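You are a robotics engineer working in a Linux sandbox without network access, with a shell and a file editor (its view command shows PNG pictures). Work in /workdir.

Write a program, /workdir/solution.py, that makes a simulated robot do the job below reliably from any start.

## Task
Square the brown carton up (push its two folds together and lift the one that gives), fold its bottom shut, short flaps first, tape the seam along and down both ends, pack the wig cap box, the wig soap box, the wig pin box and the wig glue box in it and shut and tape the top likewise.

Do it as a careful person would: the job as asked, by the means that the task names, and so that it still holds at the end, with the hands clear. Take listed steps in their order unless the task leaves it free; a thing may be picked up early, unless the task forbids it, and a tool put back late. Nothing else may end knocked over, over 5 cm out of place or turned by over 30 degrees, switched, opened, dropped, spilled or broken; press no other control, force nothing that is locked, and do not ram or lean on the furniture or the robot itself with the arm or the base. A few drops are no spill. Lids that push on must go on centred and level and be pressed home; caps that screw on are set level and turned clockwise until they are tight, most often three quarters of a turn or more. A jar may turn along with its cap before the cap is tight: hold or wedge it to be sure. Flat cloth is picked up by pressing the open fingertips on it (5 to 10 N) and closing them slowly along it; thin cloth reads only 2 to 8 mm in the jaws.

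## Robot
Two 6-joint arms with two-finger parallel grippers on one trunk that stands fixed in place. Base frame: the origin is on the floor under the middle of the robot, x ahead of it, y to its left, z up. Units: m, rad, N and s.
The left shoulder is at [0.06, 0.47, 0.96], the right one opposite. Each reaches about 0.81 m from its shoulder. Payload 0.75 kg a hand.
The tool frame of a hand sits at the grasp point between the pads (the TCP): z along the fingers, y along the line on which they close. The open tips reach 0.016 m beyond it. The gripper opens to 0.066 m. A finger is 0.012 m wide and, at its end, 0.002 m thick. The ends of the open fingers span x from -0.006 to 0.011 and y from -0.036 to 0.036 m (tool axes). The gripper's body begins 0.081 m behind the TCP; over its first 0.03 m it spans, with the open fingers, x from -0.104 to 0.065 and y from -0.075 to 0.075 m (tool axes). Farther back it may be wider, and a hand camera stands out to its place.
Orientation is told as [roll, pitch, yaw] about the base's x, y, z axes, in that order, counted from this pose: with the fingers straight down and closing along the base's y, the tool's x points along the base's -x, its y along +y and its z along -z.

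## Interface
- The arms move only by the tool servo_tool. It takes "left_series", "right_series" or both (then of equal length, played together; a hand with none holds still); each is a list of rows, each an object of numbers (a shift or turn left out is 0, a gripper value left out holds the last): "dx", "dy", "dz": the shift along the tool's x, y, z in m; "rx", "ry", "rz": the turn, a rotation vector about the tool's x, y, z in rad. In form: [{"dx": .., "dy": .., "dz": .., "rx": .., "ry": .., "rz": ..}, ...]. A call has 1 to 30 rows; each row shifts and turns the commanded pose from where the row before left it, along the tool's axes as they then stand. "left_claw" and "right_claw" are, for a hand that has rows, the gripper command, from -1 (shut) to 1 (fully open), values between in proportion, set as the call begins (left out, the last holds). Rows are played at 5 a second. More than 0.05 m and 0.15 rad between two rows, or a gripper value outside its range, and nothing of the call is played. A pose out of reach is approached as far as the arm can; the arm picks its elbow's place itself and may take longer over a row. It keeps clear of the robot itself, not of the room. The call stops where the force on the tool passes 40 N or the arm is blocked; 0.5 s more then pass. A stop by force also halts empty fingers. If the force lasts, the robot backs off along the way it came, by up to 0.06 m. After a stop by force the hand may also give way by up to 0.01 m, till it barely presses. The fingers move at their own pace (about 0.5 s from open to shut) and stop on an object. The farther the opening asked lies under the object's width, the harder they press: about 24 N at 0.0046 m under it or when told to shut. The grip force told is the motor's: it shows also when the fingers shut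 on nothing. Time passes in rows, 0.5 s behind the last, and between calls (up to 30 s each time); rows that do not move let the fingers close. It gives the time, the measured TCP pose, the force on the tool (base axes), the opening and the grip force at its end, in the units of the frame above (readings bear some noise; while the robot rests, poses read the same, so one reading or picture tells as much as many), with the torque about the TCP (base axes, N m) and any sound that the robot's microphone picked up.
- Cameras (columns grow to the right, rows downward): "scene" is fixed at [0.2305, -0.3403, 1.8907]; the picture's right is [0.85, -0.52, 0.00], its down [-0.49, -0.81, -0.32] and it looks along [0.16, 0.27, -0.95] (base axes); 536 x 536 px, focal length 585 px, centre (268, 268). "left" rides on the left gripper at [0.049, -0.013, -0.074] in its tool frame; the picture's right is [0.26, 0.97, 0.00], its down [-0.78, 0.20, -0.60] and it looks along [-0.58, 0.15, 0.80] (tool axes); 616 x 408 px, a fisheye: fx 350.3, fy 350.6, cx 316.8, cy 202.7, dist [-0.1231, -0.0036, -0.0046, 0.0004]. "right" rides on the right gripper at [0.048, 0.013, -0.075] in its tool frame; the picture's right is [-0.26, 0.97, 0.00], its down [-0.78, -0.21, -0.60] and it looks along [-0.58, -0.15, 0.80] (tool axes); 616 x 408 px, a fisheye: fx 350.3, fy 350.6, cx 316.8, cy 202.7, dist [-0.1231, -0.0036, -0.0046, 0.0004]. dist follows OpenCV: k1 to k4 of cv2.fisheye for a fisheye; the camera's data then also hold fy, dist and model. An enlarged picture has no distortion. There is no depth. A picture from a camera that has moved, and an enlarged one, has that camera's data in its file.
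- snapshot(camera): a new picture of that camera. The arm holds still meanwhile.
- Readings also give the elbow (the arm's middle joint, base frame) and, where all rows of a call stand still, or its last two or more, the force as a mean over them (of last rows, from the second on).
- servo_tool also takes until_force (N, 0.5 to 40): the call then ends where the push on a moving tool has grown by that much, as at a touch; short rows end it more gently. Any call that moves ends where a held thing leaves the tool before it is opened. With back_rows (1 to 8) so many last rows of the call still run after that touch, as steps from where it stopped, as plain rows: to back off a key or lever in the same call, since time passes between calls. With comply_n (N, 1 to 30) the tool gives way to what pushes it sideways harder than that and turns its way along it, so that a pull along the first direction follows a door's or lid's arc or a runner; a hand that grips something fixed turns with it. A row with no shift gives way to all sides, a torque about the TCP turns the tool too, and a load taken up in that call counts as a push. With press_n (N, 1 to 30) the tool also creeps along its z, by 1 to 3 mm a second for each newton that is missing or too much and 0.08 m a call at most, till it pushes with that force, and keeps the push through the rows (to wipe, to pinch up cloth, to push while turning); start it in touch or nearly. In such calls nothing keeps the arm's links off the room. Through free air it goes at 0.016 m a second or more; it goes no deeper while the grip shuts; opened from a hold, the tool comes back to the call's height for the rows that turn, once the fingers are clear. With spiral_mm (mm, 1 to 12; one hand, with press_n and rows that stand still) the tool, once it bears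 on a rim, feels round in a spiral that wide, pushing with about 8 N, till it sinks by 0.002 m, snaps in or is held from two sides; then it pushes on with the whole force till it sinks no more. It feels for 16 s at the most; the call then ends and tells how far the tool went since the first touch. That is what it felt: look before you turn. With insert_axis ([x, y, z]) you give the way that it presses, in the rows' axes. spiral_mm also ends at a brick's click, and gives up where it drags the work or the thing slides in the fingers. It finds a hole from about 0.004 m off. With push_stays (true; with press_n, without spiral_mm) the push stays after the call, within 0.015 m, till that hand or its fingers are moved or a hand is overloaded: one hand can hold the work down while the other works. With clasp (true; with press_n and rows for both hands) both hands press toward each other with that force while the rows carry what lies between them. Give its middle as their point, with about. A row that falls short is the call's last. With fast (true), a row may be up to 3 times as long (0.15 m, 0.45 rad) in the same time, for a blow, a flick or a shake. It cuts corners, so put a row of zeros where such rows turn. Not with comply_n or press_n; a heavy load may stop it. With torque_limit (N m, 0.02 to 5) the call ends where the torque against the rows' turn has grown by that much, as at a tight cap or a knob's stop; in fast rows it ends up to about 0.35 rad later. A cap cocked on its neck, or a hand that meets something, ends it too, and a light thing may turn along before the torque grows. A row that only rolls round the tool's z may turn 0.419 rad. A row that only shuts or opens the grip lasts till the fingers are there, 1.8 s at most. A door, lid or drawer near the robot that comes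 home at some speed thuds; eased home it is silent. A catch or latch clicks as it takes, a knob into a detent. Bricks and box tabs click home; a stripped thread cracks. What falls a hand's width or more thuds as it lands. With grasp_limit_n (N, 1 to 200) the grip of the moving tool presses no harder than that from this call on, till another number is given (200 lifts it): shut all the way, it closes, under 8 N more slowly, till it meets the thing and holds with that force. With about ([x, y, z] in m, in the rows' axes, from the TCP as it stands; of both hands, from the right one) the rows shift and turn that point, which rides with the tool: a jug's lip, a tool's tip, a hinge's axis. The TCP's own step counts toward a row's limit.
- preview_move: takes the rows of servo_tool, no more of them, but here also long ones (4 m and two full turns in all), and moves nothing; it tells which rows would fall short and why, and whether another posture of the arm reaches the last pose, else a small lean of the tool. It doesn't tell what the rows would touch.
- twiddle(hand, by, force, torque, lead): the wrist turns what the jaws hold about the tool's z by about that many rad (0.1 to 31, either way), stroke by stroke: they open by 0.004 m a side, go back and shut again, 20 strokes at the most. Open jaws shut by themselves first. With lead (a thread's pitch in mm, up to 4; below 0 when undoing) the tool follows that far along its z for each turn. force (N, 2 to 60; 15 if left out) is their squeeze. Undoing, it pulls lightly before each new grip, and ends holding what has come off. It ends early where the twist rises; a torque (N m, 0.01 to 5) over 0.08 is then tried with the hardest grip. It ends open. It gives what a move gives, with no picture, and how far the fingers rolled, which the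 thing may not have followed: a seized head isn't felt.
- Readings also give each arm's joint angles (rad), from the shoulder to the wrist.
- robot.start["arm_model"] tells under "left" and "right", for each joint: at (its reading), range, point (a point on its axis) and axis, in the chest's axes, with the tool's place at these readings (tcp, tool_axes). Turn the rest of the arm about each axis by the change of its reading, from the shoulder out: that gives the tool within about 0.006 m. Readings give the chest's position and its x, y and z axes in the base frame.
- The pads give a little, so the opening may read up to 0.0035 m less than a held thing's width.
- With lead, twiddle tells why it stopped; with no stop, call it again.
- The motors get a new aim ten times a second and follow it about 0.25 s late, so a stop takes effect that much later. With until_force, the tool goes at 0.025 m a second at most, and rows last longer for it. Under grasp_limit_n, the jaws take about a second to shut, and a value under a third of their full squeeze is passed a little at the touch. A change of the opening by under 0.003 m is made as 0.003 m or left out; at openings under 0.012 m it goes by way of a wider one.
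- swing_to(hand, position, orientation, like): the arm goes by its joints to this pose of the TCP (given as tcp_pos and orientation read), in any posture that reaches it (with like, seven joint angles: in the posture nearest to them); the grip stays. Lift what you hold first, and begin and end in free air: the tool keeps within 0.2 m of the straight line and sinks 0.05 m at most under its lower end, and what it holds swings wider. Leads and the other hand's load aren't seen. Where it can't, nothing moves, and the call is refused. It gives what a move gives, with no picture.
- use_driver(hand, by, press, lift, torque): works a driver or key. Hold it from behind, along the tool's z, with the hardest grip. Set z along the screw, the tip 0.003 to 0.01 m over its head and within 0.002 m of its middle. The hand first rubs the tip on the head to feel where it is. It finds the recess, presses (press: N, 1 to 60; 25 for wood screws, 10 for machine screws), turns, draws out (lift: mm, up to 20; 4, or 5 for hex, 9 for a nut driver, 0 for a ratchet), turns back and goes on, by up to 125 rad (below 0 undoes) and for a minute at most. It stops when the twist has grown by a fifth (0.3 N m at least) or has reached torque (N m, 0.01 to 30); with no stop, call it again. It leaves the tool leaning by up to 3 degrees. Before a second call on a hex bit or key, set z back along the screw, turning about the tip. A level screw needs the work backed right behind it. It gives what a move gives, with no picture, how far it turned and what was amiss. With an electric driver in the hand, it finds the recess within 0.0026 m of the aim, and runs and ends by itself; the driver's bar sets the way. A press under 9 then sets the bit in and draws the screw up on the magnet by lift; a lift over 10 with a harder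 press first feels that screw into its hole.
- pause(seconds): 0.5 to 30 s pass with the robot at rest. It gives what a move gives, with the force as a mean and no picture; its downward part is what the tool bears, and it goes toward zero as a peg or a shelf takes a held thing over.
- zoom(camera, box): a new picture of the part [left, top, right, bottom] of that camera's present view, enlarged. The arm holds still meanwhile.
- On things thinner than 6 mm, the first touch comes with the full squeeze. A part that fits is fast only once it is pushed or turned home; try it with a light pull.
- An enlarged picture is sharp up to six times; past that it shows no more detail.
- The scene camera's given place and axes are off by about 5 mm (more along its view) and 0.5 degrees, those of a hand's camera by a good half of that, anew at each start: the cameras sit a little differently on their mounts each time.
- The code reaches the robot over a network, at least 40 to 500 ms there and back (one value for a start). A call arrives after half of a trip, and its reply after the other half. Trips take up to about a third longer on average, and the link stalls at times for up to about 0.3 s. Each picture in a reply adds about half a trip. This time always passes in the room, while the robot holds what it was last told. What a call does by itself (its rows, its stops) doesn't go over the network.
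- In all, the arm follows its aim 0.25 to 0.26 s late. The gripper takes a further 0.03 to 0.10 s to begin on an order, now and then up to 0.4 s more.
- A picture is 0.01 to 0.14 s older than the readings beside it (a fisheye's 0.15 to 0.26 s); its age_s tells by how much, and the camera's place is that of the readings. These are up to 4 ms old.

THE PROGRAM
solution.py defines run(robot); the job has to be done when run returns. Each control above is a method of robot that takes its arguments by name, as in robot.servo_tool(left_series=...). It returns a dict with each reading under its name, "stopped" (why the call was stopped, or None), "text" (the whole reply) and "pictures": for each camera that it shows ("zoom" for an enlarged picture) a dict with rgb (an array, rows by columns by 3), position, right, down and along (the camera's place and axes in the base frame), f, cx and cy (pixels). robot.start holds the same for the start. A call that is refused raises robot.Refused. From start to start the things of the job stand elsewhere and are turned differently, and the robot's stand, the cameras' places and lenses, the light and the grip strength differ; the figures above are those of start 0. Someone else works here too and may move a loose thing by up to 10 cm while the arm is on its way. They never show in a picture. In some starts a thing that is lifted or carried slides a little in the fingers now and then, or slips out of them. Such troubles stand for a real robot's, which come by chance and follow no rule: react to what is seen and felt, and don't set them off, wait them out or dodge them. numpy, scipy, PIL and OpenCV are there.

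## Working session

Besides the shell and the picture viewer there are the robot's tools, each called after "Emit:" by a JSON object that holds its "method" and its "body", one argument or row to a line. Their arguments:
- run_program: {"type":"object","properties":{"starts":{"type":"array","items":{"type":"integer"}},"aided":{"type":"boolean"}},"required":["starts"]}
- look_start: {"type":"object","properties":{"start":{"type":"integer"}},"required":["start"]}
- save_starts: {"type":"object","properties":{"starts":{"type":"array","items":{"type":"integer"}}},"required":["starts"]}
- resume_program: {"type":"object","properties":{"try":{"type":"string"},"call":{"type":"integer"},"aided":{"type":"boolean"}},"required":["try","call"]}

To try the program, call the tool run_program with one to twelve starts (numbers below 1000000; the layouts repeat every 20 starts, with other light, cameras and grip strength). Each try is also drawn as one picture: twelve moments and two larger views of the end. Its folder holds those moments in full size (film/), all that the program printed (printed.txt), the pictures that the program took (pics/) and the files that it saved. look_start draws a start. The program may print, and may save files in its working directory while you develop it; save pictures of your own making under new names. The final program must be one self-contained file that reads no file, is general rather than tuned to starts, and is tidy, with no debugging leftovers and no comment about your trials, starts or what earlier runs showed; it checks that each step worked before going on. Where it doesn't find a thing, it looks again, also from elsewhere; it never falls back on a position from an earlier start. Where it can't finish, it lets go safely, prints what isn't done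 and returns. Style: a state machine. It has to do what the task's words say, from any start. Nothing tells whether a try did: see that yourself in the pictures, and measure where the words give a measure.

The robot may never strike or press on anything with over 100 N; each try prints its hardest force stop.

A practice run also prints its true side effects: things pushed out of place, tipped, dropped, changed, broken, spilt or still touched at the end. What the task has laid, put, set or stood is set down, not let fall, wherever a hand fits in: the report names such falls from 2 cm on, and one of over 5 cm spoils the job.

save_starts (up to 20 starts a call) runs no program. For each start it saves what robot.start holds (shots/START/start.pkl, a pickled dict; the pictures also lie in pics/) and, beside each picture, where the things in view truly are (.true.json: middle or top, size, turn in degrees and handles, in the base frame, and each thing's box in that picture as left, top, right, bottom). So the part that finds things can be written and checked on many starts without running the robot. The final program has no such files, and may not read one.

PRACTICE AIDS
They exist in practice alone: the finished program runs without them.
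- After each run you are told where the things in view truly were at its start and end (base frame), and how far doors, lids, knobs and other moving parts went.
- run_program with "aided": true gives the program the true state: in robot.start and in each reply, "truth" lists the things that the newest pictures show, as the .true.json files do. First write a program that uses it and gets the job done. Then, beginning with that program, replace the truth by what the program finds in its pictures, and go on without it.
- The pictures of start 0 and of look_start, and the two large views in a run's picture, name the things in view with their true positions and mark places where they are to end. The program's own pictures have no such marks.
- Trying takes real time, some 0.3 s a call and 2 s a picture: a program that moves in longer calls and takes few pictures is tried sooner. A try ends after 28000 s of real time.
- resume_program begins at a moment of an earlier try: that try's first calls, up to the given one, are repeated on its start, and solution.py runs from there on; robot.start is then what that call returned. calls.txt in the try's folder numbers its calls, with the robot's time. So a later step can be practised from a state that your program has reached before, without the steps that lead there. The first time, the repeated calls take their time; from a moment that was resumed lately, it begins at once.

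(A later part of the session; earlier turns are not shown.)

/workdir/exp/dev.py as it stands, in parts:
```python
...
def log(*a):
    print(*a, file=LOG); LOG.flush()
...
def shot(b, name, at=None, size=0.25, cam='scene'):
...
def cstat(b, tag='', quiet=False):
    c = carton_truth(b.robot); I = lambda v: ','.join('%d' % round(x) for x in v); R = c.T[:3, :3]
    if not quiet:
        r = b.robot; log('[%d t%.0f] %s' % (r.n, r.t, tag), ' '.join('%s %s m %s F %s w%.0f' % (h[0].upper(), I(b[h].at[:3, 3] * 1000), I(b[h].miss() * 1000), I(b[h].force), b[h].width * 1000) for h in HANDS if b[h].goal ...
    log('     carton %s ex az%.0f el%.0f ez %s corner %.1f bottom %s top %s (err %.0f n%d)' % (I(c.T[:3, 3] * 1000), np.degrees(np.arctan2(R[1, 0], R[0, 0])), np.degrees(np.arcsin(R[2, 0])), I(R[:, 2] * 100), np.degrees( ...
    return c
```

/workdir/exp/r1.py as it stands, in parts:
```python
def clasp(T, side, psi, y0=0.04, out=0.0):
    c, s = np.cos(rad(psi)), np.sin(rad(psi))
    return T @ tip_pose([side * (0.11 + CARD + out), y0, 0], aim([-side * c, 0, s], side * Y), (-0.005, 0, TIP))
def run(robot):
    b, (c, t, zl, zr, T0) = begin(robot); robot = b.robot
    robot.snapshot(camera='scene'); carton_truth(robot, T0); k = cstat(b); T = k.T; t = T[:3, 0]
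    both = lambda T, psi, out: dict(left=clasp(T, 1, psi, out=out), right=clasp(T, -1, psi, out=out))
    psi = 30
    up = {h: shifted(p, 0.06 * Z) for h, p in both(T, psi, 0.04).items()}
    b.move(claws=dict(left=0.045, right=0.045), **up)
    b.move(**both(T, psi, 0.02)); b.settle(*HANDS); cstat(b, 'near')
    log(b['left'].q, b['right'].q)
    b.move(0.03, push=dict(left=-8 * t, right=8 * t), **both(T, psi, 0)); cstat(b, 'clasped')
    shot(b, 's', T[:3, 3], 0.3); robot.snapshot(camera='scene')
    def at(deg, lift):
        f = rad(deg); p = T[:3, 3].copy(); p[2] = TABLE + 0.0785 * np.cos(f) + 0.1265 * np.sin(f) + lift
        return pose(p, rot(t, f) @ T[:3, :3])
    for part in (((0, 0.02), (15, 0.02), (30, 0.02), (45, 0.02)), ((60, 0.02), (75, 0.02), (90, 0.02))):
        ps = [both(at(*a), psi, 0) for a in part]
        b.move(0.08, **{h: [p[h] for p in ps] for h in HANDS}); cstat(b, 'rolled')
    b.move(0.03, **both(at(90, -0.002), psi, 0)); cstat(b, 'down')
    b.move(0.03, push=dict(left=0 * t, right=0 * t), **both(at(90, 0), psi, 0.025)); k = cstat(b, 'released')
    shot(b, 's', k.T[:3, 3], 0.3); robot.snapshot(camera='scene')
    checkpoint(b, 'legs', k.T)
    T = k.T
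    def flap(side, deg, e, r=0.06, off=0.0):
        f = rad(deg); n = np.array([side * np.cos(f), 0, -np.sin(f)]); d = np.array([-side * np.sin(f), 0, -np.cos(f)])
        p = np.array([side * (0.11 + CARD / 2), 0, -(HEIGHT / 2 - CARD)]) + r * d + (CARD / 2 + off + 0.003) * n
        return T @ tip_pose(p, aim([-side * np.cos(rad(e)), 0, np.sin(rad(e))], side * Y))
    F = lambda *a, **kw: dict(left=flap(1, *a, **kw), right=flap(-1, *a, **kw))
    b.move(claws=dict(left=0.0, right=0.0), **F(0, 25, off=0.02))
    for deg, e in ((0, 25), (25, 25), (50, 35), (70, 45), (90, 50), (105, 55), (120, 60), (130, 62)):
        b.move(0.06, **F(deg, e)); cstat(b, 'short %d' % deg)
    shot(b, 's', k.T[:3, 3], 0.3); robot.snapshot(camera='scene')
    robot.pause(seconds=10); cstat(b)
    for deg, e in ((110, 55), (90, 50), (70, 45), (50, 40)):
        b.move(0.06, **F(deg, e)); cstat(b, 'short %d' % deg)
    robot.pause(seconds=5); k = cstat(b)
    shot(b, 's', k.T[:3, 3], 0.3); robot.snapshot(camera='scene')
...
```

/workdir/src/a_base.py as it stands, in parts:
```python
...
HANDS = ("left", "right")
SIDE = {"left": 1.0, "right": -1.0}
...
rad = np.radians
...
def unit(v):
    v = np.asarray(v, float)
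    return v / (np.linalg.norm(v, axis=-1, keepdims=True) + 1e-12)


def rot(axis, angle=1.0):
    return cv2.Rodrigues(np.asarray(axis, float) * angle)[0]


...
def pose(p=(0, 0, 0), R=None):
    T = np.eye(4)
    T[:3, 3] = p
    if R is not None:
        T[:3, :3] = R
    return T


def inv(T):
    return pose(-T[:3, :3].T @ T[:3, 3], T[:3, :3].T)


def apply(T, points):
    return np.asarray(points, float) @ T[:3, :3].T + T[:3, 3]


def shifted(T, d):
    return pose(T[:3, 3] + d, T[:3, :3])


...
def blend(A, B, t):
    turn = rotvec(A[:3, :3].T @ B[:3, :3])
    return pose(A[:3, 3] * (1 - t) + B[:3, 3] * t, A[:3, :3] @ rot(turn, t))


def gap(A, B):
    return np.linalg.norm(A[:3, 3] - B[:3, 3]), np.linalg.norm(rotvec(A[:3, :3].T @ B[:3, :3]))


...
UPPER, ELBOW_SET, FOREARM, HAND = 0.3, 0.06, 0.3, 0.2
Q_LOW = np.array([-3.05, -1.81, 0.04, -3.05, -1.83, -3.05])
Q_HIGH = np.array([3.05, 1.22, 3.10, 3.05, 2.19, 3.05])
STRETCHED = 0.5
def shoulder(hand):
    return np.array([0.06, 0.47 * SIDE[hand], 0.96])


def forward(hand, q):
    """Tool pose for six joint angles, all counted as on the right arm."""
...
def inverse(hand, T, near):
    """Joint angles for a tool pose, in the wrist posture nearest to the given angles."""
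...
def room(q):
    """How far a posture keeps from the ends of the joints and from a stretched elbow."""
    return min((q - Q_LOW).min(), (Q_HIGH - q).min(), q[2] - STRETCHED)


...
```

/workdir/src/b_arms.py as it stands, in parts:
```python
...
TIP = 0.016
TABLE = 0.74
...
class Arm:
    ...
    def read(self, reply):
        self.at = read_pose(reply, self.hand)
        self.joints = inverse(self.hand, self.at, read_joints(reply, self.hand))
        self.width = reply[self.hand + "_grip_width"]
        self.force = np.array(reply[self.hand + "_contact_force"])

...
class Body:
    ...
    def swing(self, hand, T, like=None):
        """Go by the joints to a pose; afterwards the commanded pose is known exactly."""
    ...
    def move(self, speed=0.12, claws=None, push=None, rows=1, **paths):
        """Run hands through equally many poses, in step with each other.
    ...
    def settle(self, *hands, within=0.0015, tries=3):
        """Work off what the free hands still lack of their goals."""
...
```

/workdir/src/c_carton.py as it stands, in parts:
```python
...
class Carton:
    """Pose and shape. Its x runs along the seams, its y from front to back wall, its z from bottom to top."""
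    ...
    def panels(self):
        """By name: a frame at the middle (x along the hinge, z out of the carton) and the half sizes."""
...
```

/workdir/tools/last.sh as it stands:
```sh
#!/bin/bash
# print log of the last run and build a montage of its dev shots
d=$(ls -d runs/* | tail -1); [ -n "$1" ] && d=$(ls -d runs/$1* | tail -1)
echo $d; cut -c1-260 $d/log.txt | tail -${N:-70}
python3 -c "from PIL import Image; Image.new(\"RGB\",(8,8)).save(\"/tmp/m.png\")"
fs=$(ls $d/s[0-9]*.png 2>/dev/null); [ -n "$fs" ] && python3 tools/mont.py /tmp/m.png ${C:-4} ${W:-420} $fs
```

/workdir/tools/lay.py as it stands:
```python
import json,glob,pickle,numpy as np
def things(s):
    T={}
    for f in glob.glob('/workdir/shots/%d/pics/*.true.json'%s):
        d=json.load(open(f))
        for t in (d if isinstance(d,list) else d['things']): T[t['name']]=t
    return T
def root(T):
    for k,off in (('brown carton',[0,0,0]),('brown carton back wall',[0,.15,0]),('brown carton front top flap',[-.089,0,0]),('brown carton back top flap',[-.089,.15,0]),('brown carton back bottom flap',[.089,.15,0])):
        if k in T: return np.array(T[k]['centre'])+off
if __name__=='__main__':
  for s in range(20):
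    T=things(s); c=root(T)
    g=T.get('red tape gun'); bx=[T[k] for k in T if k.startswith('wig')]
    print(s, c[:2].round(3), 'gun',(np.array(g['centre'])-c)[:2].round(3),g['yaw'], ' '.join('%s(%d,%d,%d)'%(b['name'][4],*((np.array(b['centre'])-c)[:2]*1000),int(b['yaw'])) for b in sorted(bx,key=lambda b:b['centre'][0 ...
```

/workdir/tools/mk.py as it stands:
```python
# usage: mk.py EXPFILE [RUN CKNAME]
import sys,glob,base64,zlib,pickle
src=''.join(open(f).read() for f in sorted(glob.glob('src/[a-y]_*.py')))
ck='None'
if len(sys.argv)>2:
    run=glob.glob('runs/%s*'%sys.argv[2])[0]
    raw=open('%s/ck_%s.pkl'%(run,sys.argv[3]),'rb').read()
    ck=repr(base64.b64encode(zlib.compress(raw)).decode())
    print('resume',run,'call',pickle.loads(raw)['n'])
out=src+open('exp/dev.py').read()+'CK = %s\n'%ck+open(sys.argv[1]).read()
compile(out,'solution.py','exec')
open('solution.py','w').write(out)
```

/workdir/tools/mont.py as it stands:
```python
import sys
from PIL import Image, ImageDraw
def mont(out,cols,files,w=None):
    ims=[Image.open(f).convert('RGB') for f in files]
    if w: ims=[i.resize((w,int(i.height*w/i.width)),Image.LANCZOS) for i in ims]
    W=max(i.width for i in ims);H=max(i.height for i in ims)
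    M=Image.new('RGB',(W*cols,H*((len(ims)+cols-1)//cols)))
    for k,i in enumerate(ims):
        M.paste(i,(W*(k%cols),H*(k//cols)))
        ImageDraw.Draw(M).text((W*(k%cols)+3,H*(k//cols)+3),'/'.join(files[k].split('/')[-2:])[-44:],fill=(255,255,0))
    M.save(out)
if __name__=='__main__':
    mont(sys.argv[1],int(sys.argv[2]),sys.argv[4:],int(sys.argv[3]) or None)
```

View /tmp/m.png

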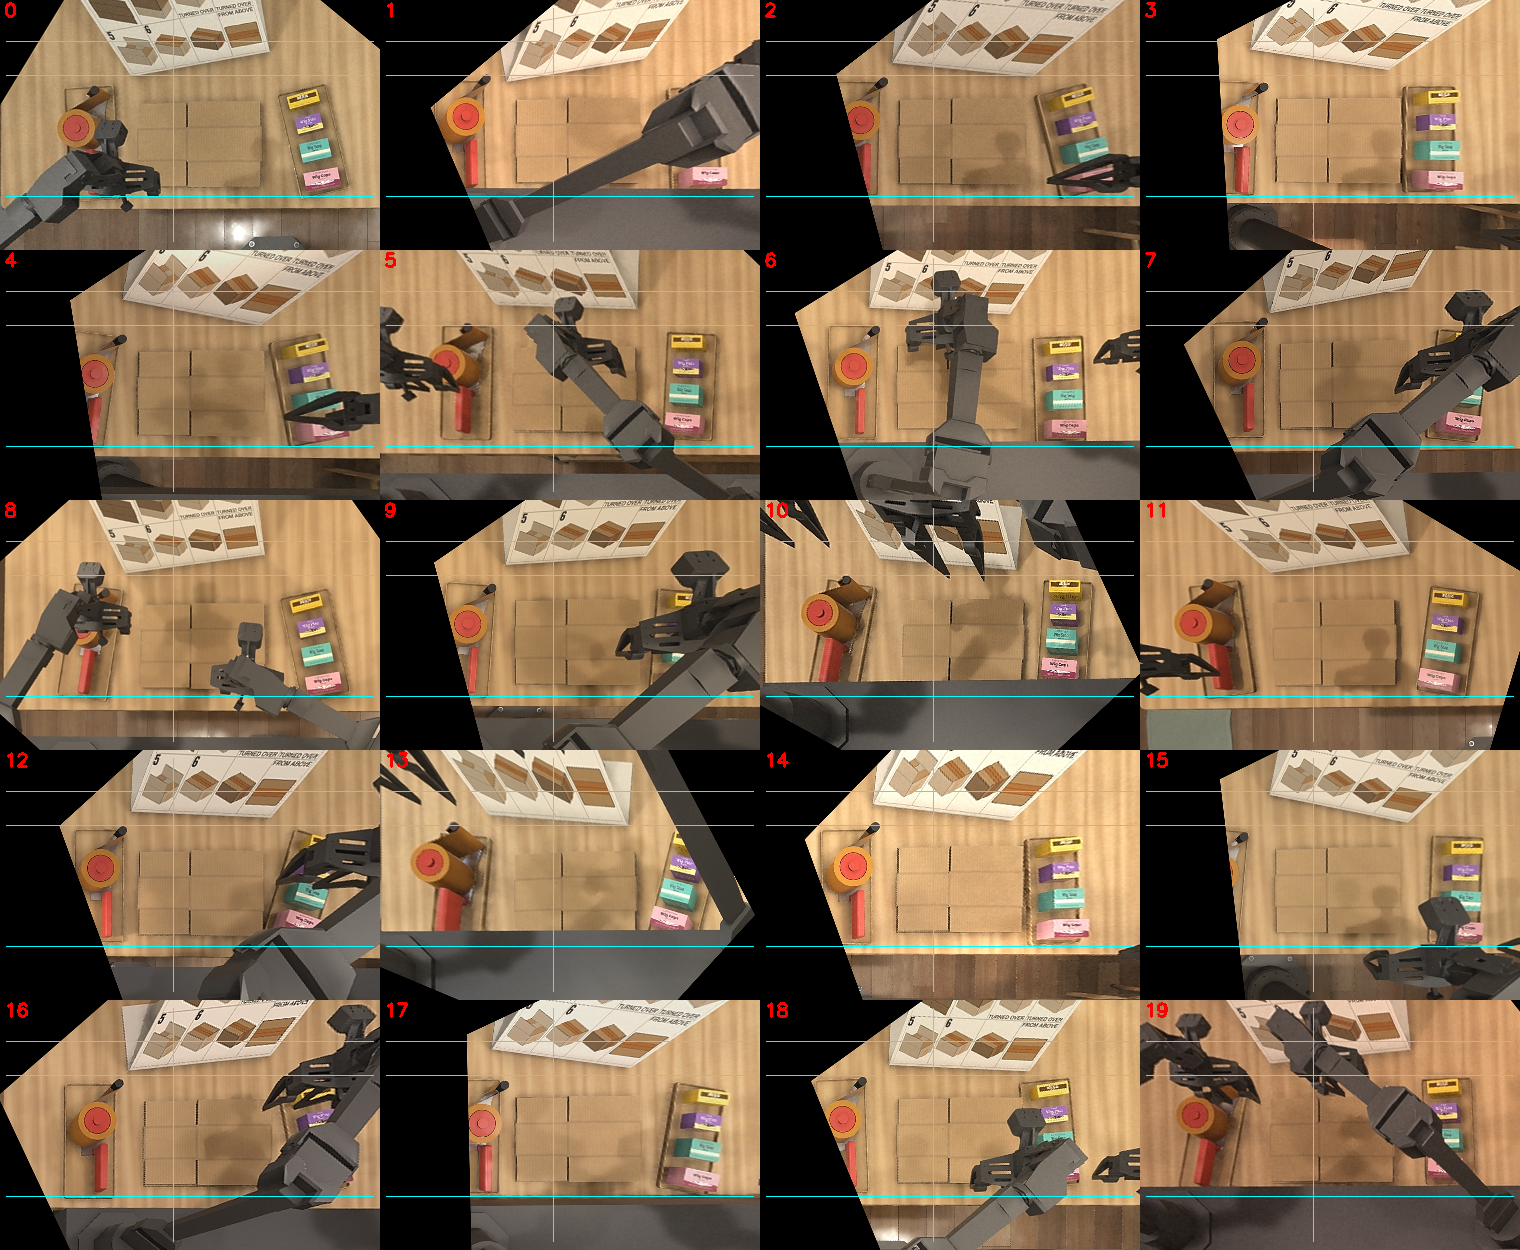

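```bash
cd /workdir
cat > src/d_plan.py <<'E'


# ---------------------------------------------------------------- keeping clear

def hand_balls(hand, width):
    """The hand as balls (x, y, z, radius) in its tool frame; the fingertips come first."""
    balls = []
    for back in (3, 11, 20, 30, 42, 55, 68, 80):
        radius, half = min(2.5 + 0.1 * back, 9), min(5.3 + 0.27 * back, 27)
        across = 500 * width + min(1 + 0.44 * back, 27) - radius
        balls += [(x * (half - radius), s * across, back, radius) for s in (-1, 1) for x in (-1, 1)]
    balls += [(x, y, 102, 13) for x in (-8, 8) for y in np.linspace(-63, 63, 8)]
    balls += [(52, -13 * SIDE[hand], 95, 16), (34, -13 * SIDE[hand], 108, 12), (-42, 0, 140, 15)]
    balls += [(x, y, back, 16) for x in (-70, -90) for y in (-10, 10) for back in (133, 146)]
    balls += [(0, 0, back, 32) for back in (132, 160, 188, 216)]
    return np.array(balls) * [0.001, 0.001, -0.001, 0.001] + [0, 0, TIP, 0]


FINGERTIPS = 16


def arm_balls(hand, q, T, shape):
    """Centres and radii of hand and forearm for a row of postures."""
    lean = q[:, 1] + q[:, 2]
    fore = np.stack([np.cos(q[:, 0]) * np.sin(lean), np.sin(q[:, 0]) * np.sin(lean), np.cos(lean)], -1)
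    wrist = T[:, :3, 3] - HAND * T[:, :3, 2]
    links = wrist[:, None] - fore[:, None] * np.linspace(0.04, FOREARM, 6)[:, None]
    centres = np.einsum("nij,bj->nbi", T[:, :3, :3], shape[:, :3]) + T[:, None, :3, 3]
    return np.concatenate([centres, links], 1), np.r_[shape[:, 3], np.full(6, 0.035)]


def distances(points, blocks):
    """How far each point lies from the nearest of some blocks, given as (frame, half sizes)."""
    if not blocks:
        return np.full(points.shape[:-1], np.inf)
    frames, halves = np.array([b[0] for b in blocks]), np.array([b[1] for b in blocks])
    axes = frames[:, :3, :3].transpose(1, 0, 2).reshape(3, -1)
    origins = np.einsum("mi,mij->mj", frames[:, :3, 3], frames[:, :3, :3])
    beyond = np.abs((points @ axes).reshape(*points.shape[:-1], -1, 3) - origins) - halves
    return (np.linalg.norm(np.maximum(beyond, 0), axis=-1) + np.minimum(beyond.max(-1), 0)).min(-1)


def block(low, high):
    low, high = np.array(low, float), np.array(high, float)
    return pose((low + high) / 2), (high - low) / 2


TRUNK = [block((-0.4, -0.7, 0.3), (0.16, 0.7, 0.89))]
TABLE_TOP = block((-1, -2, 0), (2, 2, TABLE))


def postures(hand, T):
    """Joint angles for a row of poses: with the wrist bent one way, and bent the other."""
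    w = T[:, :3, 3] - HAND * T[:, :3, 2] - shoulder(hand)
    upper, bend = np.hypot(UPPER, ELBOW_SET), np.arctan2(ELBOW_SET, UPPER)
    cosine = ((w * w).sum(1) - upper ** 2 - FOREARM ** 2) / (2 * upper * FOREARM)
    elbow = np.arccos(np.clip(cosine, -1, 1))
    lean = np.arctan2(np.hypot(w[:, 0], w[:, 1]), w[:, 2])
    lean -= np.arctan2(FOREARM * np.sin(elbow), upper + FOREARM * np.cos(elbow))
    arm = [np.arctan2(w[:, 1], w[:, 0]), lean - bend, elbow + bend - np.maximum(cosine - 1, 0)]
    fore = Rotation.from_euler("ZY", np.column_stack([arm[0], lean + elbow])).as_matrix()
    M = fore.transpose(0, 2, 1) @ T[:, :3, :3]
    return [np.column_stack(arm + [np.arctan2(s * M[:, 1, 2], s * M[:, 0, 2]), s * np.arccos(np.clip(M[:, 2, 2], -1, 1)),
                                   np.arctan2(s * M[:, 2, 1], -s * M[:, 2, 0])]) for s in (1, -1)]


def strain(q):
    """A cost for a row of postures; from 100 on they can't be gone through."""
    ends = np.minimum(q - Q_LOW, Q_HIGH - q).min()
    elbow, wrist = q[:, 2].min() - STRETCHED, np.abs(q[:, 4]).min()
    jump = np.abs(np.diff(q, axis=0)).max() if len(q) > 1 else 0
    lack = max(0.08 - ends, 0.04 - elbow, 0.15 - wrist, jump - 1.2)
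    return (100 + 100 * lack if lack > 0 else 0) + sum(
        weight * max(0, 1 - value / ample) ** 2 for weight, value, ample in ((4, ends, 0.5), (6, elbow, 0.6), (5, wrist, 0.6)))


def dense(path, step=0.02, turn=0.15):
    """A path with poses filled in, and for each of them the number of the nearest given pose."""
    poses, numbers = [path[0]], [0]
    for i, (A, B) in enumerate(zip(path, path[1:])):
        far, angle = gap(A, B)
        count = int(max(far / step, angle / turn)) + 1
        poses += [blend(A, B, (k + 1) / count) for k in range(count)]
        numbers += [i + round((k + 1) / count) for k in range(count)]
    return np.array(poses), np.array(numbers)


def clearance(hand, q, T, shape, blocks, touched=()):
    """The least gap between the arm and the blocks; the fingertips may meet the touched ones."""
    centres, radii = arm_balls(hand, q, T, shape)
    least = (distances(centres, blocks) - radii).min()
    return min(least, (distances(centres[:, FINGERTIPS:], list(touched)) - radii[FINGERTIPS:]).min())


class Way:
    """A path for one hand, with the joint angles that go with it and its cost."""

    def __init__(self, key, path, q, cost):
        self.key, self.path, self.q, self.cost = key, path, q, cost
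        self.gap = None


def choose(hand, options, shape, blocks, touched=None, near=None, ample=0.02):
    """The best of some paths, given as (key, cost, poses).

    touched holds for each pose of a path the blocks that the fingertips work on just then.
    """
    ways = []
    for key, cost, path in options:
        for q in postures(hand, np.array(path)):
            away = 0 if near is None else 0.25 * np.abs(q[0] - near)[3:].sum()
            ways.append(Way(key, path, q, cost + strain(q) + away))
    ways.sort(key=lambda way: way.cost)
    best = None
    for way in ways:
        if best is not None and way.cost >= best.cost:
            break
        T = np.array(way.path)
        way.gap = clearance(hand, way.q, T, shape, blocks, [] if touched else [TABLE_TOP])
        for i, near_by in enumerate(touched or []):
            if way.gap > -0.03:
                way.gap = min(way.gap, clearance(hand, way.q[i:i + 1], T[i:i + 1], shape, [], near_by + [TABLE_TOP]))
        way.cost += 8 * max(0, 1 - way.gap / ample) ** 2
        if best is None or way.cost < best.cost:
            best = way
    return best
E
cat > exp/dev2.py <<'E'
def transit(b, hand, T, q, blocks, shape=None, claw=None):
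    """dev: swing by joints with via points"""
    arm = b[hand]; shape = hand_balls(hand, arm.width) if shape is None else shape
    def gap_of(qs):
        Q = np.concatenate([np.linspace(a, c, int(np.abs(c - a).max() / 0.05) + 2) for a, c in zip(qs, qs[1:])])
        return clearance(hand, Q, np.array([forward(hand, x) for x in Q]), shape, blocks + [TABLE_TOP])
    def lifted(T, q, h):
        d = unit((T[:3, 3] - shoulder(hand)) * [1, 1, 0])
        return inverse(hand, shifted(T, Z * h - d * h * 0.4), q)
    best = None
    for h0, h1 in ((0, 0), (0.06, 0), (0, 0.06), (0.06, 0.06), (0.12, 0.12), (0.2, 0.2), (0.28, 0.28)):
        qs = [arm.joints] + ([lifted(arm.at, arm.joints, h0)] if h0 else []) + ([lifted(T, q, h1)] if h1 else []) + [q]
        if min(room(x) for x in qs[1:]) < 0: continue
        g = gap_of(qs)
        if best is None or g > best[0] + 0.003: best = g, qs
        if g > 0.015: break
    log('   transit', hand, 'gap %.0f' % (best[0] * 1000), len(best[1]) - 1, q.round(2))
    for x in best[1][1:]:
        b.swing(hand, forward(hand, x), x)
def statics(robot):
    out = list(TRUNK); T = robot.truth
    for k, t in T.items():
        if k.startswith('wig') or 'tray' in k or k == 'red tape gun':
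            if abs(t['centre'][2] - 0.76) < 0.03: out.append((pose(t['centre'], rot(Z, rad(t['yaw']))), np.array(t['size']) / 2))
    return out
E
sed -i "s#open('exp/dev.py').read()#open('exp/dev.py').read()+open('exp/dev2.py').read()#" tools/mk.py
python3 - <<'E'
s=open('exp/r1.py').read()
a=s.index("    both = lambda"); e=s.index("    b.move(0.03, push=dict(left=-8")
s=s[:a]+'''    def at(deg, lift):
        f = rad(deg); p = T[:3, 3].copy(); p[2] = TABLE + 0.0785 * np.cos(f) + 0.1265 * np.sin(f) + lift
        return pose(p, rot(t, f) @ T[:3, :3])
    S = statics(robot); ways = {}
    track = [at(0, 0)] + [at(d, 0.02) for d in range(0, 91, 15)] + [at(90, 0)]
    for h in HANDS:
        opts = [((psi, flip), ((psi - 30) / 30) ** 2, [clasp(K, SIDE[h], psi, flip) for K in track]) for psi in (10, 20, 30, 40, 50) for flip in (1, -1)]
        t0 = time.time(); w = ways[h] = choose(h, opts, hand_balls(h, 0.045), S, [list(Carton(K).panels().values()) for K in track], b[h].joints)
        log(h, w.key, w.cost, w.gap, w.q[0], w.q[-1], time.time() - t0)
    both = lambda T, psi, out: {h: clasp(T, SIDE[h], *ways[h].key, out=out) for h in HANDS}
    psi = 0
    for h in HANDS:
        P = both(T, psi, 0.04)[h]; transit(b, h, P, inverse(h, P, ways[h].q[0]), S + list(k.panels().values()))
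    b.move(claws=dict(left=0.045, right=0.045), **both(T, psi, 0.02)); b.settle(*HANDS); robot.snapshot(camera='scene'); cstat(b, 'near')
'''+s[e:]
s=s.replace("def clasp(T, side, psi, y0","def clasp(T, side, psi, flip, y0").replace("side * Y), (-0.005, 0, TIP))","side * flip * Y), (-0.005 * flip, 0, TIP))")
s=s.replace("def flap(side, deg, e, r=0.06, off=0.0):","def flap(side, deg, e, r=0.06, off=0.0):\n        flip = ways['left' if side > 0 else 'right'].key[1]").replace("np.sin(rad(e))], side * Y))","np.sin(rad(e))], side * flip * Y))")
s=s.replace("    b.move(claws=dict(left=0.0, right=0.0), **F(0, 25, off=0.02))","    b.move(**{h: shifted(b[h].goal, 0.03 * SIDE[h] * t) for h in HANDS})\n    b.move(claws=dict(left=0.0, right=0.0), **F(0, 25, off=0.04))")
open('exp/r1.py','w').write(s)
E
python3 tools/mk.py exp/r1.py 027 square
```

```text
resume runs/027_start9 call 37
```

Emit:
{"method": "resume_program", "body": {
  "try": "027_start9",
  "call": 37,
  "aided": true
}}

```text
start 9: the program crashed; ended at 104 s after 21 calls; force stops 1, the hardest at 40 N; side effects: carton right bottom is still touched; carton left bottom is still touched; carton back bottom is still touched; picture: runs/029_start9/film.png
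truly, at the start (base frame, m): brown carton middle [0.4, 0.165, 0.742], turned -90.0 degrees; wig cap box middle [0.278, -0.202, 0.761], turned -97.0 degrees; brown carton inside top [0.355, 0.165, 0.818], turned -90.0 degrees; wig soap box middle [0.364, -0.209, 0.76], turned -95.0 degrees; wig pin box middle [0.446, -0.216, 0.758], turned -94.0 degrees; wig glue box middle [0.517, -0.222, 0.759], turned -92.0 degrees; brown carton left bottom flap middle [0.315, 0.2, 0.748], turned to 0.0 degrees (shut 90.0, open 0.0); brown carton front bottom flap middle [0.311, 0.165, 0.742], turned to 0.0 degrees (shut 90.0, open 0.0); brown carton left wall middle [0.4, 0.2, 0.748], turned to 2.0 degrees (shut 90.0, open 0.0); brown carton back bottom flap middle [0.311, 0.015, 0.751], turned to 0.0 degrees (shut 90.0, open 0.0); order tray middle [0.398, -0.212, 0.745], turned -95.0 degrees; brown carton back wall middle [0.4, 0.015, 0.751], turned to 178.0 degrees (shut 90.0, open 0.0); brown carton left top flap middle [0.485, 0.2, 0.748], turned to 0.0 degrees (shut 90.0, open 0.0); brown carton front top flap middle [0.489, 0.165, 0.742], turned to 0.0 degrees (shut 90.0, open 0.0); brown carton back top flap middle [0.489, 0.015, 0.751], turned to 0.0 degrees (shut 90.0, open 0.0); red tape gun middle [0.401, 0.418, 0.773], turned -4.0 degrees
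truly, at the end (base frame, m): brown carton middle [0.377, 0.162, 0.754], turned -162.0 degrees; wig cap box middle [0.279, -0.199, 0.761], turned -96.0 degrees; brown carton inside top [0.37, 0.203, 0.832], turned -162.0 degrees; wig soap box middle [0.364, -0.209, 0.76], turned -95.0 degrees; wig pin box middle [0.446, -0.216, 0.758], turned -94.0 degrees; wig glue box middle [0.517, -0.222, 0.759], turned -92.0 degrees; brown carton back top flap middle [0.299, 0.04, 0.849], turned to 7.8 degrees (shut 90.0, open 0.0); brown carton left bottom flap middle [0.402, 0.257, 0.799], turned to 5.8 degrees (shut 90.0, open 0.0); brown carton left wall middle [0.43, 0.177, 0.798], turned to 37.3 degrees (shut 90.0, open 0.0); brown carton right top flap middle [0.243, 0.028, 0.808], turned to -4.2 degrees (shut 90.0, open 0.0); brown carton front bottom flap middle [0.349, 0.247, 0.756], turned to -3.1 degrees (shut 90.0, open 0.0); brown carton front top flap middle [0.404, 0.078, 0.751], turned to 2.0 degrees (shut 90.0, open 0.0); brown carton back wall middle [0.272, 0.124, 0.858], turned to 142.7 degrees (shut 90.0, open 0.0); brown carton left top flap middle [0.456, 0.097, 0.794], turned to 0.0 degrees (shut 90.0, open 0.0); brown carton back bottom flap middle [0.245, 0.208, 0.863], turned to -2.2 degrees (shut 90.0, open 0.0); red tape gun middle [0.394, 0.367, 0.773], turned 4.0 degrees
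truly, parts that move: brown carton left bottom flap turns from 90 (shut) to 0 (open) degrees: 0 at the start, 0 to 11.7 on the way, 5.8 at the end; brown carton front bottom flap turns from 90 (shut) to 0 (open) degrees: 0 at the start, -4.8 to 1.2 on the way, -3.1 at the end; brown carton left wall turns from 90 (shut) to 0 (open) degrees: 2 at the start, 2 to 93.2 on the way, 37.3 at the end; brown carton back bottom flap turns from 90 (shut) to 0 (open) degrees: 0 at the start, -3.3 to 0.2 on the way, -2.2 at the end; brown carton back wall turns from 90 (shut) to 0 (open) degrees: 178 at the start, 86.8 to 178 on the way, 142.7 at the end; brown carton left top flap turns from 90 (shut) to 0 (open) degrees: 0 at the start, 0 to 0 on the way, 0 at the end; brown carton front top flap turns from 90 (shut) to 0 (open) degrees: 0 at the start, 0 to 4.8 on the way, 2 at the end; brown carton back top flap turns from 90 (shut) to 0 (open) degrees: 0 at the start, 0 to 22.6 on the way, 7.8 at the end
Traceback (most recent call last):
  File "solution.py", line 650, in run
    b.move(0.06, **F(deg, e)); cstat(b, 'short %d' % deg)
    ~~~~~~^^^^^^^^^^^^^^^^^^^
  File "solution.py", line 276, in move
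    self.play(commands, claws or {})
    ~~~~~~~~~^^^^^^^^^^^^^^^^^^^^^^^
  File "solution.py", line 244, in play
    raise Trouble("the move was stopped: %s" % self.reply["stopped"])
<run_path>.Trouble: the move was stopped: stopped in row 3 (right hand): the force on the tool passed its limit at 40 N (the readings are from after the stop); the commanded pose is now the measured one
```

```bash
cd /workdir; C=2 W=500 tools/last.sh
```

```text
runs/029_start9
[38 t74]  L 400,237,852 m 1,0,1 F 8,-5,-8 w0 R 400,-108,938 m 0,1,-2 F 15,11,-4 w0
     carton 398,77,819 ex az86 el0 ez 100,-7,0 corner 92.3 bottom 0,0,0,0 top 0,0,0,0 (err 1 n9)
left (30, -1) 0.6537119880957347 0.02457631716733627 [-0.3186  0.6752  2.3534 -2.3422  1.4916  1.4898] [-0.2313  0.5293  1.857  -1.2967  1.0919 -0.8668] 0.007156848907470703
right (30, 1) 0.8645342737118376 0.027203066958914984 [ 0.8659  0.7213  2.1271 -0.1187 -1.2797 -1.5363] [ 0.5947  0.5807  1.7554 -1.5584 -0.752   0.984 ] 0.006412982940673828
   transit left gap 16 2 [-0.17  0.67  2.38 -2.19  1.52  1.5 ]
   transit right gap 7 1 [ 0.79  0.69  2.24 -0.2  -1.37 -1.53]
[44 t84] near L 405,226,859 m 1,0,0 F -7,3,8 w46 R 384,-72,858 m 0,0,-1 F -4,-3,-7 w45
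     carton 398,77,819 ex az86 el-0 ez 100,-7,0 corner 92.3 bottom 0,0,0,0 top 0,0,0,0 (err 1 n10)
[45 t85] clasped L 403,208,858 m 0,2,-1 F -6,13,7 w46 R 383,-51,862 m -2,2,3 F -11,-20,11 w44
     carton 401,86,819 ex az85 el-0 ez 100,-9,0 corner 91.8 bottom 0,0,0,0 top 0,0,0,0 (err 1 n11)
[48 t89] rolled L 427,198,938 m -5,-7,2 F -3,1,-10 w46 R 407,-47,938 m -8,8,2 F -2,-2,-10 w45
     carton 368,92,819 ex az67 el0 ez 92,-39,0 corner 89.1 bottom 0,0,0,0 top 1,0,1,0 (err 1 n10)
[49 t92] rolled L 442,193,900 m -5,-11,9 F -11,2,10 w46 R 426,-43,916 m -2,13,26 F -13,-6,15 w45
     carton 370,95,819 ex az67 el0 ez 92,-39,-1 corner 91.4 bottom 0,0,0,0 top 1,0,11,0 (err 1 n11)
[50 t94] down L 448,189,898 m 1,-14,30 F -4,2,26 w46 R 428,-40,911 m 0,16,43 F -1,2,27 w44
     carton 370,97,818 ex az67 el-0 ez 92,-39,0 corner 93.2 bottom 0,0,0,0 top 1,0,23,0 (err 1 n10)
[51 t95] released L 450,228,880 m 2,0,10 F 7,-3,0 w46 R 430,-71,908 m 3,9,38 F 7,8,15 w45
     carton 370,81,822 ex az68 el-0 ez 92,-38,-8 corner 82.1 bottom 0,0,0,0 top 5,0,21,-1 (err 1 n10)
== checkpoint legs 53
  .. call 55 servo_tool ["right hand out of reach, approached as far as the arm can: row 10 (row 10: the arm would meet the robot's body; short by 0.007 m and 0.035 rad)"]
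[56 t101] short 0 L 378,241,853 m 63,-4,22 F 10,9,8 w0 R 302,-32,837 m 87,-36,5 F -4,-16,7 w0
     carton 330,139,810 ex az24 el0 ez 41,-91,-1 corner 60.6 bottom -2,8,-1,0 top 1,0,8,-2 (err 1 n9)
[57 t102] short 25 L 378,220,853 m 70,0,22 F 4,18,15 w0 R 312,-12,828 m 84,-38,-4 F -7,-23,8 w0
     carton 323,137,810 ex az21 el-0 ez 35,-94,-2 corner 55.1 bottom -5,12,-3,0 top 1,0,10,-3 (err 1 n10)
  .. call 58 servo_tool ['stopped in row 3 (right hand): the force on the tool passed its limit at 40 N (the readings are from after the stop); the commanded pose is now the measured one']
```

View /tmp/m.png

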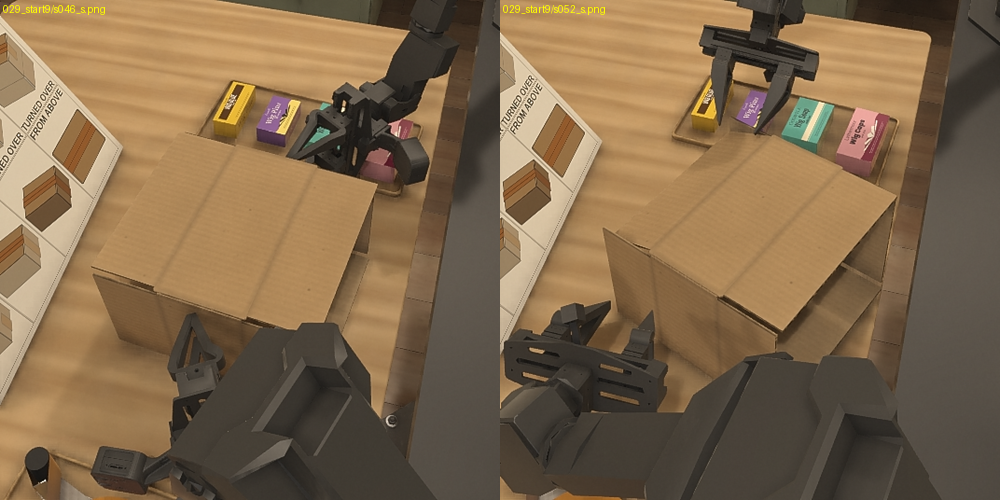

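```bash
cd /workdir; python3 - <<'E'
s=open('exp/r1.py').read()
a=s.index("    for part in (("); e=s.index("    b.move(0.03, **both(at(90, -0.002)")
s=s[:a]+'''    for a in [(0, 0.008), (0, 0.02)] + [(d, 0.02) for d in (5, 10, 20, 30, 45, 60, 75, 90)]:
        b.move(0.08, **both(at(*a), psi, 0)); k = cstat(b, 'rolled %d' % a[0])
        log('        tips in carton', *[(apply(inv(k.T) @ b[h].at, [(0, s * 0.0225, TIP) for s in (-1, 1)]) * 1000).round().tolist() for h in HANDS])
        if np.linalg.norm(k.T[:3, 3] - at(*a)[:3, 3]) > 0.03: shot(b, 's', T[:3, 3], 0.3); return
'''+s[e:]
s=s.replace("left=-8 * t, right=8 * t","left=-14 * t, right=14 * t")
open('exp/r1.py','w').write(s)
E
python3 tools/mk.py exp/r1.py 027 square
```

```text
resume runs/027_start9 call 37
```

Emit:
{"method": "resume_program", "body": {
  "try": "027_start9",
  "call": 37,
  "aided": true
}}

```text
start 9: the program ran to its end; ended at 97 s after 20 calls; force stops 0; side effects: none; picture: runs/030_start9/film.png
truly, at the start (base frame, m): brown carton middle [0.4, 0.165, 0.742], turned -90.0 degrees; wig cap box middle [0.278, -0.202, 0.761], turned -97.0 degrees; brown carton inside top [0.355, 0.165, 0.818], turned -90.0 degrees; wig soap box middle [0.364, -0.209, 0.76], turned -95.0 degrees; wig pin box middle [0.446, -0.216, 0.758], turned -94.0 degrees; wig glue box middle [0.517, -0.222, 0.759], turned -92.0 degrees; brown carton left bottom flap middle [0.315, 0.2, 0.748], turned to 0.0 degrees (shut 90.0, open 0.0); brown carton front bottom flap middle [0.311, 0.165, 0.742], turned to 0.0 degrees (shut 90.0, open 0.0); brown carton left wall middle [0.4, 0.2, 0.748], turned to 2.0 degrees (shut 90.0, open 0.0); brown carton back bottom flap middle [0.311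, 0.015, 0.751], turned to 0.0 degrees (shut 90.0, open 0.0); order tray middle [0.398, -0.212, 0.745], turned -95.0 degrees; brown carton back wall middle [0.4, 0.015, 0.751], turned to 178.0 degrees (shut 90.0, open 0.0); brown carton left top flap middle [0.485, 0.2, 0.748], turned to 0.0 degrees (shut 90.0, open 0.0); brown carton front top flap middle [0.489, 0.165, 0.742], turned to 0.0 degrees (shut 90.0, open 0.0); brown carton back top flap middle [0.489, 0.015, 0.751], turned to 0.0 degrees (shut 90.0, open 0.0); red tape gun middle [0.401, 0.418, 0.773], turned -4.0 degrees
truly, at the end (base frame, m): brown carton middle [0.379, 0.07, 0.742], turned -106.0 degrees; wig cap box middle [0.279, -0.199, 0.761], turned -96.0 degrees; wig soap box middle [0.364, -0.209, 0.76], turned -95.0 degrees; wig pin box middle [0.446, -0.216, 0.758], turned -94.0 degrees; wig glue box middle [0.517, -0.222, 0.759], turned -92.0 degrees; brown carton back wall middle [0.379, 0.073, 0.895], turned to 88.9 degrees (shut 90.0, open 0.0); brown carton back top flap middle [0.465, 0.049, 0.895], turned to 0.1 degrees (shut 90.0, open 0.0); brown carton right wall middle [0.349, -0.036, 0.819], turned to 91.1 degrees (shut 90.0, open 0.0); brown carton left wall middle [0.409, 0.179, 0.819], turned to 91.1 degrees (shut 90.0, open 0.0); brown carton right top flap middle [0.431, -0.059, 0.819], turned to 0.0 degrees (shut 90.0, open 0.0); brown carton left top flap middle [0.491, 0.157, 0.819], turned to 0.0 degrees (shut 90.0, open 0.0); brown carton left bottom flap middle [0.327, 0.202, 0.819], turned to 0.0 degrees (shut 90.0, open 0.0); brown carton back bottom flap middle [0.294, 0.097, 0.895], turned to 0.1 degrees (shut 90.0, open 0.0); brown carton right bottom flap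 middle [0.267, -0.013, 0.819], turned to 0.0 degrees (shut 90.0, open 0.0); brown carton front top flap middle [0.464, 0.046, 0.742], turned to 1.0 degrees (shut 90.0, open 0.0); brown carton front bottom flap middle [0.293, 0.094, 0.742], turned to 0.8 degrees (shut 90.0, open 0.0)
truly, parts that move: brown carton left bottom flap turns from 90 (shut) to 0 (open) degrees: 0 at the start, 0 to 0 on the way, 0 at the end; brown carton front bottom flap turns from 90 (shut) to 0 (open) degrees: 0 at the start, 0 to 0.8 on the way, 0.8 at the end; brown carton left wall turns from 90 (shut) to 0 (open) degrees: 2 at the start, 2 to 102.3 on the way, 91.1 at the end; brown carton back bottom flap turns from 90 (shut) to 0 (open) degrees: 0 at the start, 0 to 0.1 on the way, 0.1 at the end; brown carton back wall turns from 90 (shut) to 0 (open) degrees: 178 at the start, 77.7 to 178 on the way, 88.9 at the end; brown carton left top flap turns from 90 (shut) to 0 (open) degrees: 0 at the start, 0 to 0 on the way, 0 at the end; brown carton front top flap turns from 90 (shut) to 0 (open) degrees: 0 at the start, 0 to 1 on the way, 1 at the end; brown carton back top flap turns from 90 (shut) to 0 (open) degrees: 0 at the start, 0 to 0.1 on the way, 0.1 at the end
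```

```bash
cd /workdir; C=3 W=420 tools/last.sh
```

```text
runs/030_start9
[38 t74]  L 400,237,852 m 1,0,1 F 8,-5,-8 w0 R 400,-108,938 m 0,1,-2 F 15,11,-4 w0
     carton 398,77,819 ex az86 el0 ez 100,-7,0 corner 92.3 bottom 0,0,0,0 top 0,0,0,0 (err 1 n9)
left (30, -1) 0.6537119880957347 0.02457631716733627 [-0.3186  0.6752  2.3534 -2.3422  1.4916  1.4898] [-0.2313  0.5293  1.857  -1.2967  1.0919 -0.8668] 0.0067822933197021484
right (30, 1) 0.8645342737118376 0.027203066958914984 [ 0.8659  0.7213  2.1271 -0.1187 -1.2797 -1.5363] [ 0.5947  0.5807  1.7554 -1.5584 -0.752   0.984 ] 0.006556510925292969
   transit left gap 16 2 [-0.17  0.67  2.38 -2.19  1.52  1.5 ]
   transit right gap 7 1 [ 0.79  0.69  2.24 -0.2  -1.37 -1.53]
[46 t86] near L 405,226,858 m 1,0,-1 F -5,3,6 w46 R 385,-72,861 m 1,1,2 F 2,2,4 w45
     carton 398,77,819 ex az86 el-0 ez 100,-7,0 corner 92.3 bottom 0,0,0,0 top 0,0,0,0 (err 1 n10)
[47 t87] clasped L 403,208,857 m 1,2,-2 F -4,21,8 w46 R 381,-50,862 m -4,3,3 F -11,-28,11 w45
     carton 403,86,819 ex az84 el0 ez 99,-10,0 corner 91.8 bottom 0,0,0,0 top 0,0,0,0 (err 1 n11)
[50 t89] rolled 0 L 405,208,866 m 3,1,-1 F 9,13,-14 w46 R 381,-50,864 m -4,3,-3 F 5,-7,-19 w44
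     carton 404,86,824 ex az84 el2 ez 99,-11,0 corner 93.9 bottom 0,0,0,0 top 0,0,0,0 (err 1 n11)
        tips in carton [[110.0, 61.0, -4.0], [109.0, 16.0, -4.0]] [[-121.0, 66.0, -1.0], [-122.0, 21.0, -1.0]]
[51 t90] rolled 0 L 404,208,879 m 2,1,0 F 9,14,-14 w46 R 380,-50,875 m -5,3,-3 F 6,-6,-18 w44
     carton 404,85,836 ex az84 el2 ez 99,-11,0 corner 94.5 bottom 0,0,0,0 top 0,0,0,0 (err 1 n11)
        tips in carton [[111.0, 60.0, -4.0], [109.0, 15.0, -4.0]] [[-120.0, 66.0, -1.0], [-122.0, 21.0, -1.0]]
[52 t91] rolled 5 L 408,207,890 m 2,1,1 F 9,11,-13 w46 R 383,-50,885 m -6,3,-5 F 3,-5,-18 w44
     carton 403,85,847 ex az83 el4 ez 99,-11,-8 corner 96.5 bottom 0,0,0,0 top 0,0,0,0 (err 1 n11)
        tips in carton [[112.0, 58.0, -4.0], [109.0, 14.0, -4.0]] [[-118.0, 67.0, -2.0], [-121.0, 23.0, -2.0]]
[53 t92] rolled 10 L 410,206,901 m 1,1,1 F -2,15,-10 w46 R 388,-51,895 m -4,2,-4 F 3,-6,-15 w44
     carton 404,84,857 ex az84 el4 ez 98,-9,-17 corner 97.5 bottom 0,0,0,0 top 0,0,0,0 (err 1 n10)
        tips in carton [[114.0, 57.0, -3.0], [110.0, 12.0, -3.0]] [[-117.0, 69.0, -2.0], [-121.0, 24.0, -2.0]]
[54 t94] rolled 20 L 416,205,916 m 0,0,0 F -1,13,-9 w46 R 392,-52,911 m -7,2,-5 F -8,-16,-14 w45
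     carton 402,83,873 ex az84 el5 ez 94,-7,-34 corner 99.8 bottom 0,0,0,0 top 0,0,0,0 (err 1 n10)
        tips in carton [[116.0, 54.0, -2.0], [111.0, 9.0, -2.0]] [[-114.0, 70.0, -5.0], [-119.0, 26.0, -5.0]]
[55 t95] rolled 30 L 424,205,929 m 1,0,1 F -1,15,-9 w46 R 400,-52,920 m -5,2,-7 F -7,-18,-14 w45
     carton 402,82,885 ex az84 el7 ez 86,-3,-50 corner 102.3 bottom 0,0,0,0 top 0,0,0,0 (err 1 n10)
        tips in carton [[119.0, 52.0, 0.0], [112.0, 8.0, 1.0]] [[-111.0, 72.0, -8.0], [-118.0, 27.0, -8.0]]
[56 t96] rolled 45 L 422,190,938 m -11,-14,2 F -2,1,-9 w46 R 400,-40,941 m -14,14,5 F -2,-2,-10 w45
     carton 379,72,819 ex az74 el-0 ez 96,-27,0 corner 91.1 bottom 1,0,0,0 top 1,0,0,0 (err 1 n11)
        tips in carton [[116.0, 129.0, 33.0], [110.0, 97.0, 1.0]] [[-84.0, 133.0, 68.0], [-91.0, 101.0, 38.0]]
```

View /tmp/m.png

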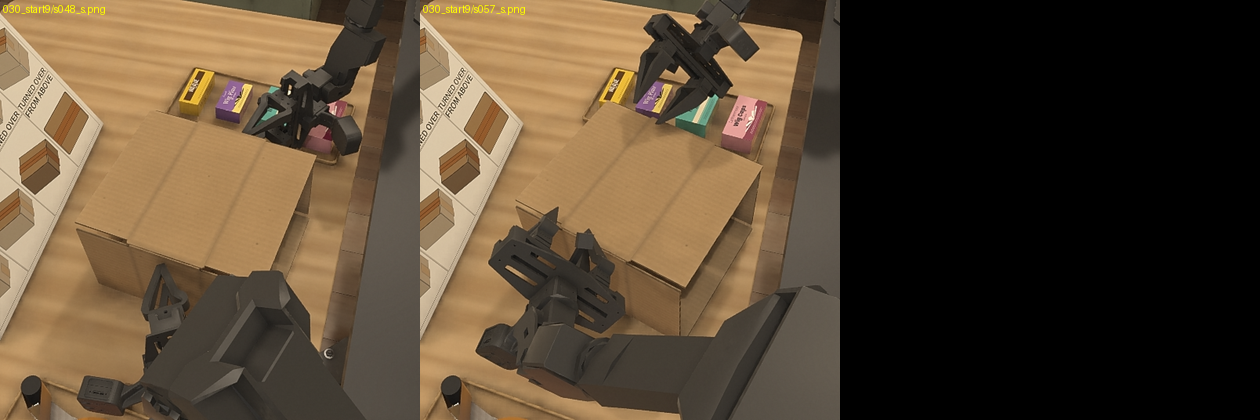

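```bash
cd /workdir
python3 - <<'E'
s=open('exp/r1.py').read()
a=s.index("    for a in [(0, 0.008)"); e=s.index("    b.move(0.03, **both(at(90, -0.002)")
s=s[:a]+'''    for part in (((0, 0.012), (15, 0.02), (30, 0.02), (45, 0.02)), ((60, 0.02), (75, 0.02), (90, 0.015))):
        ps = [both(at(*a), psi, 0) for a in part]; a = part[-1]
        b.move(0.1, **{h: [p[h] for p in ps] for h in HANDS}); k = cstat(b, 'rolled')
        log('        tips in carton', *[(apply(inv(k.T) @ b[h].at, [(0, s * 0.0175, TIP) for s in (-1, 1)]) * 1000).round().tolist() for h in HANDS])
        if np.linalg.norm(k.T[:3, 3] - at(*a)[:3, 3]) > 0.03: shot(b, 's', T[:3, 3], 0.3); return
'''+s[e:]
s=s.replace("left=-14 * t, right=14 * t","left=-9 * t, right=9 * t").replace("y0=0.04","y0=0.02").replace("0.045","0.035")
s=s.replace("cstat(b, 'clasped')\n    shot(b, 's', T[:3, 3], 0.3); robot.snapshot(camera='scene')","cstat(b, 'clasped')")
open('exp/r1.py','w').write(s)
E
python3 tools/mk.py exp/r1.py 027 square
```

```text
resume runs/027_start9 call 37
```

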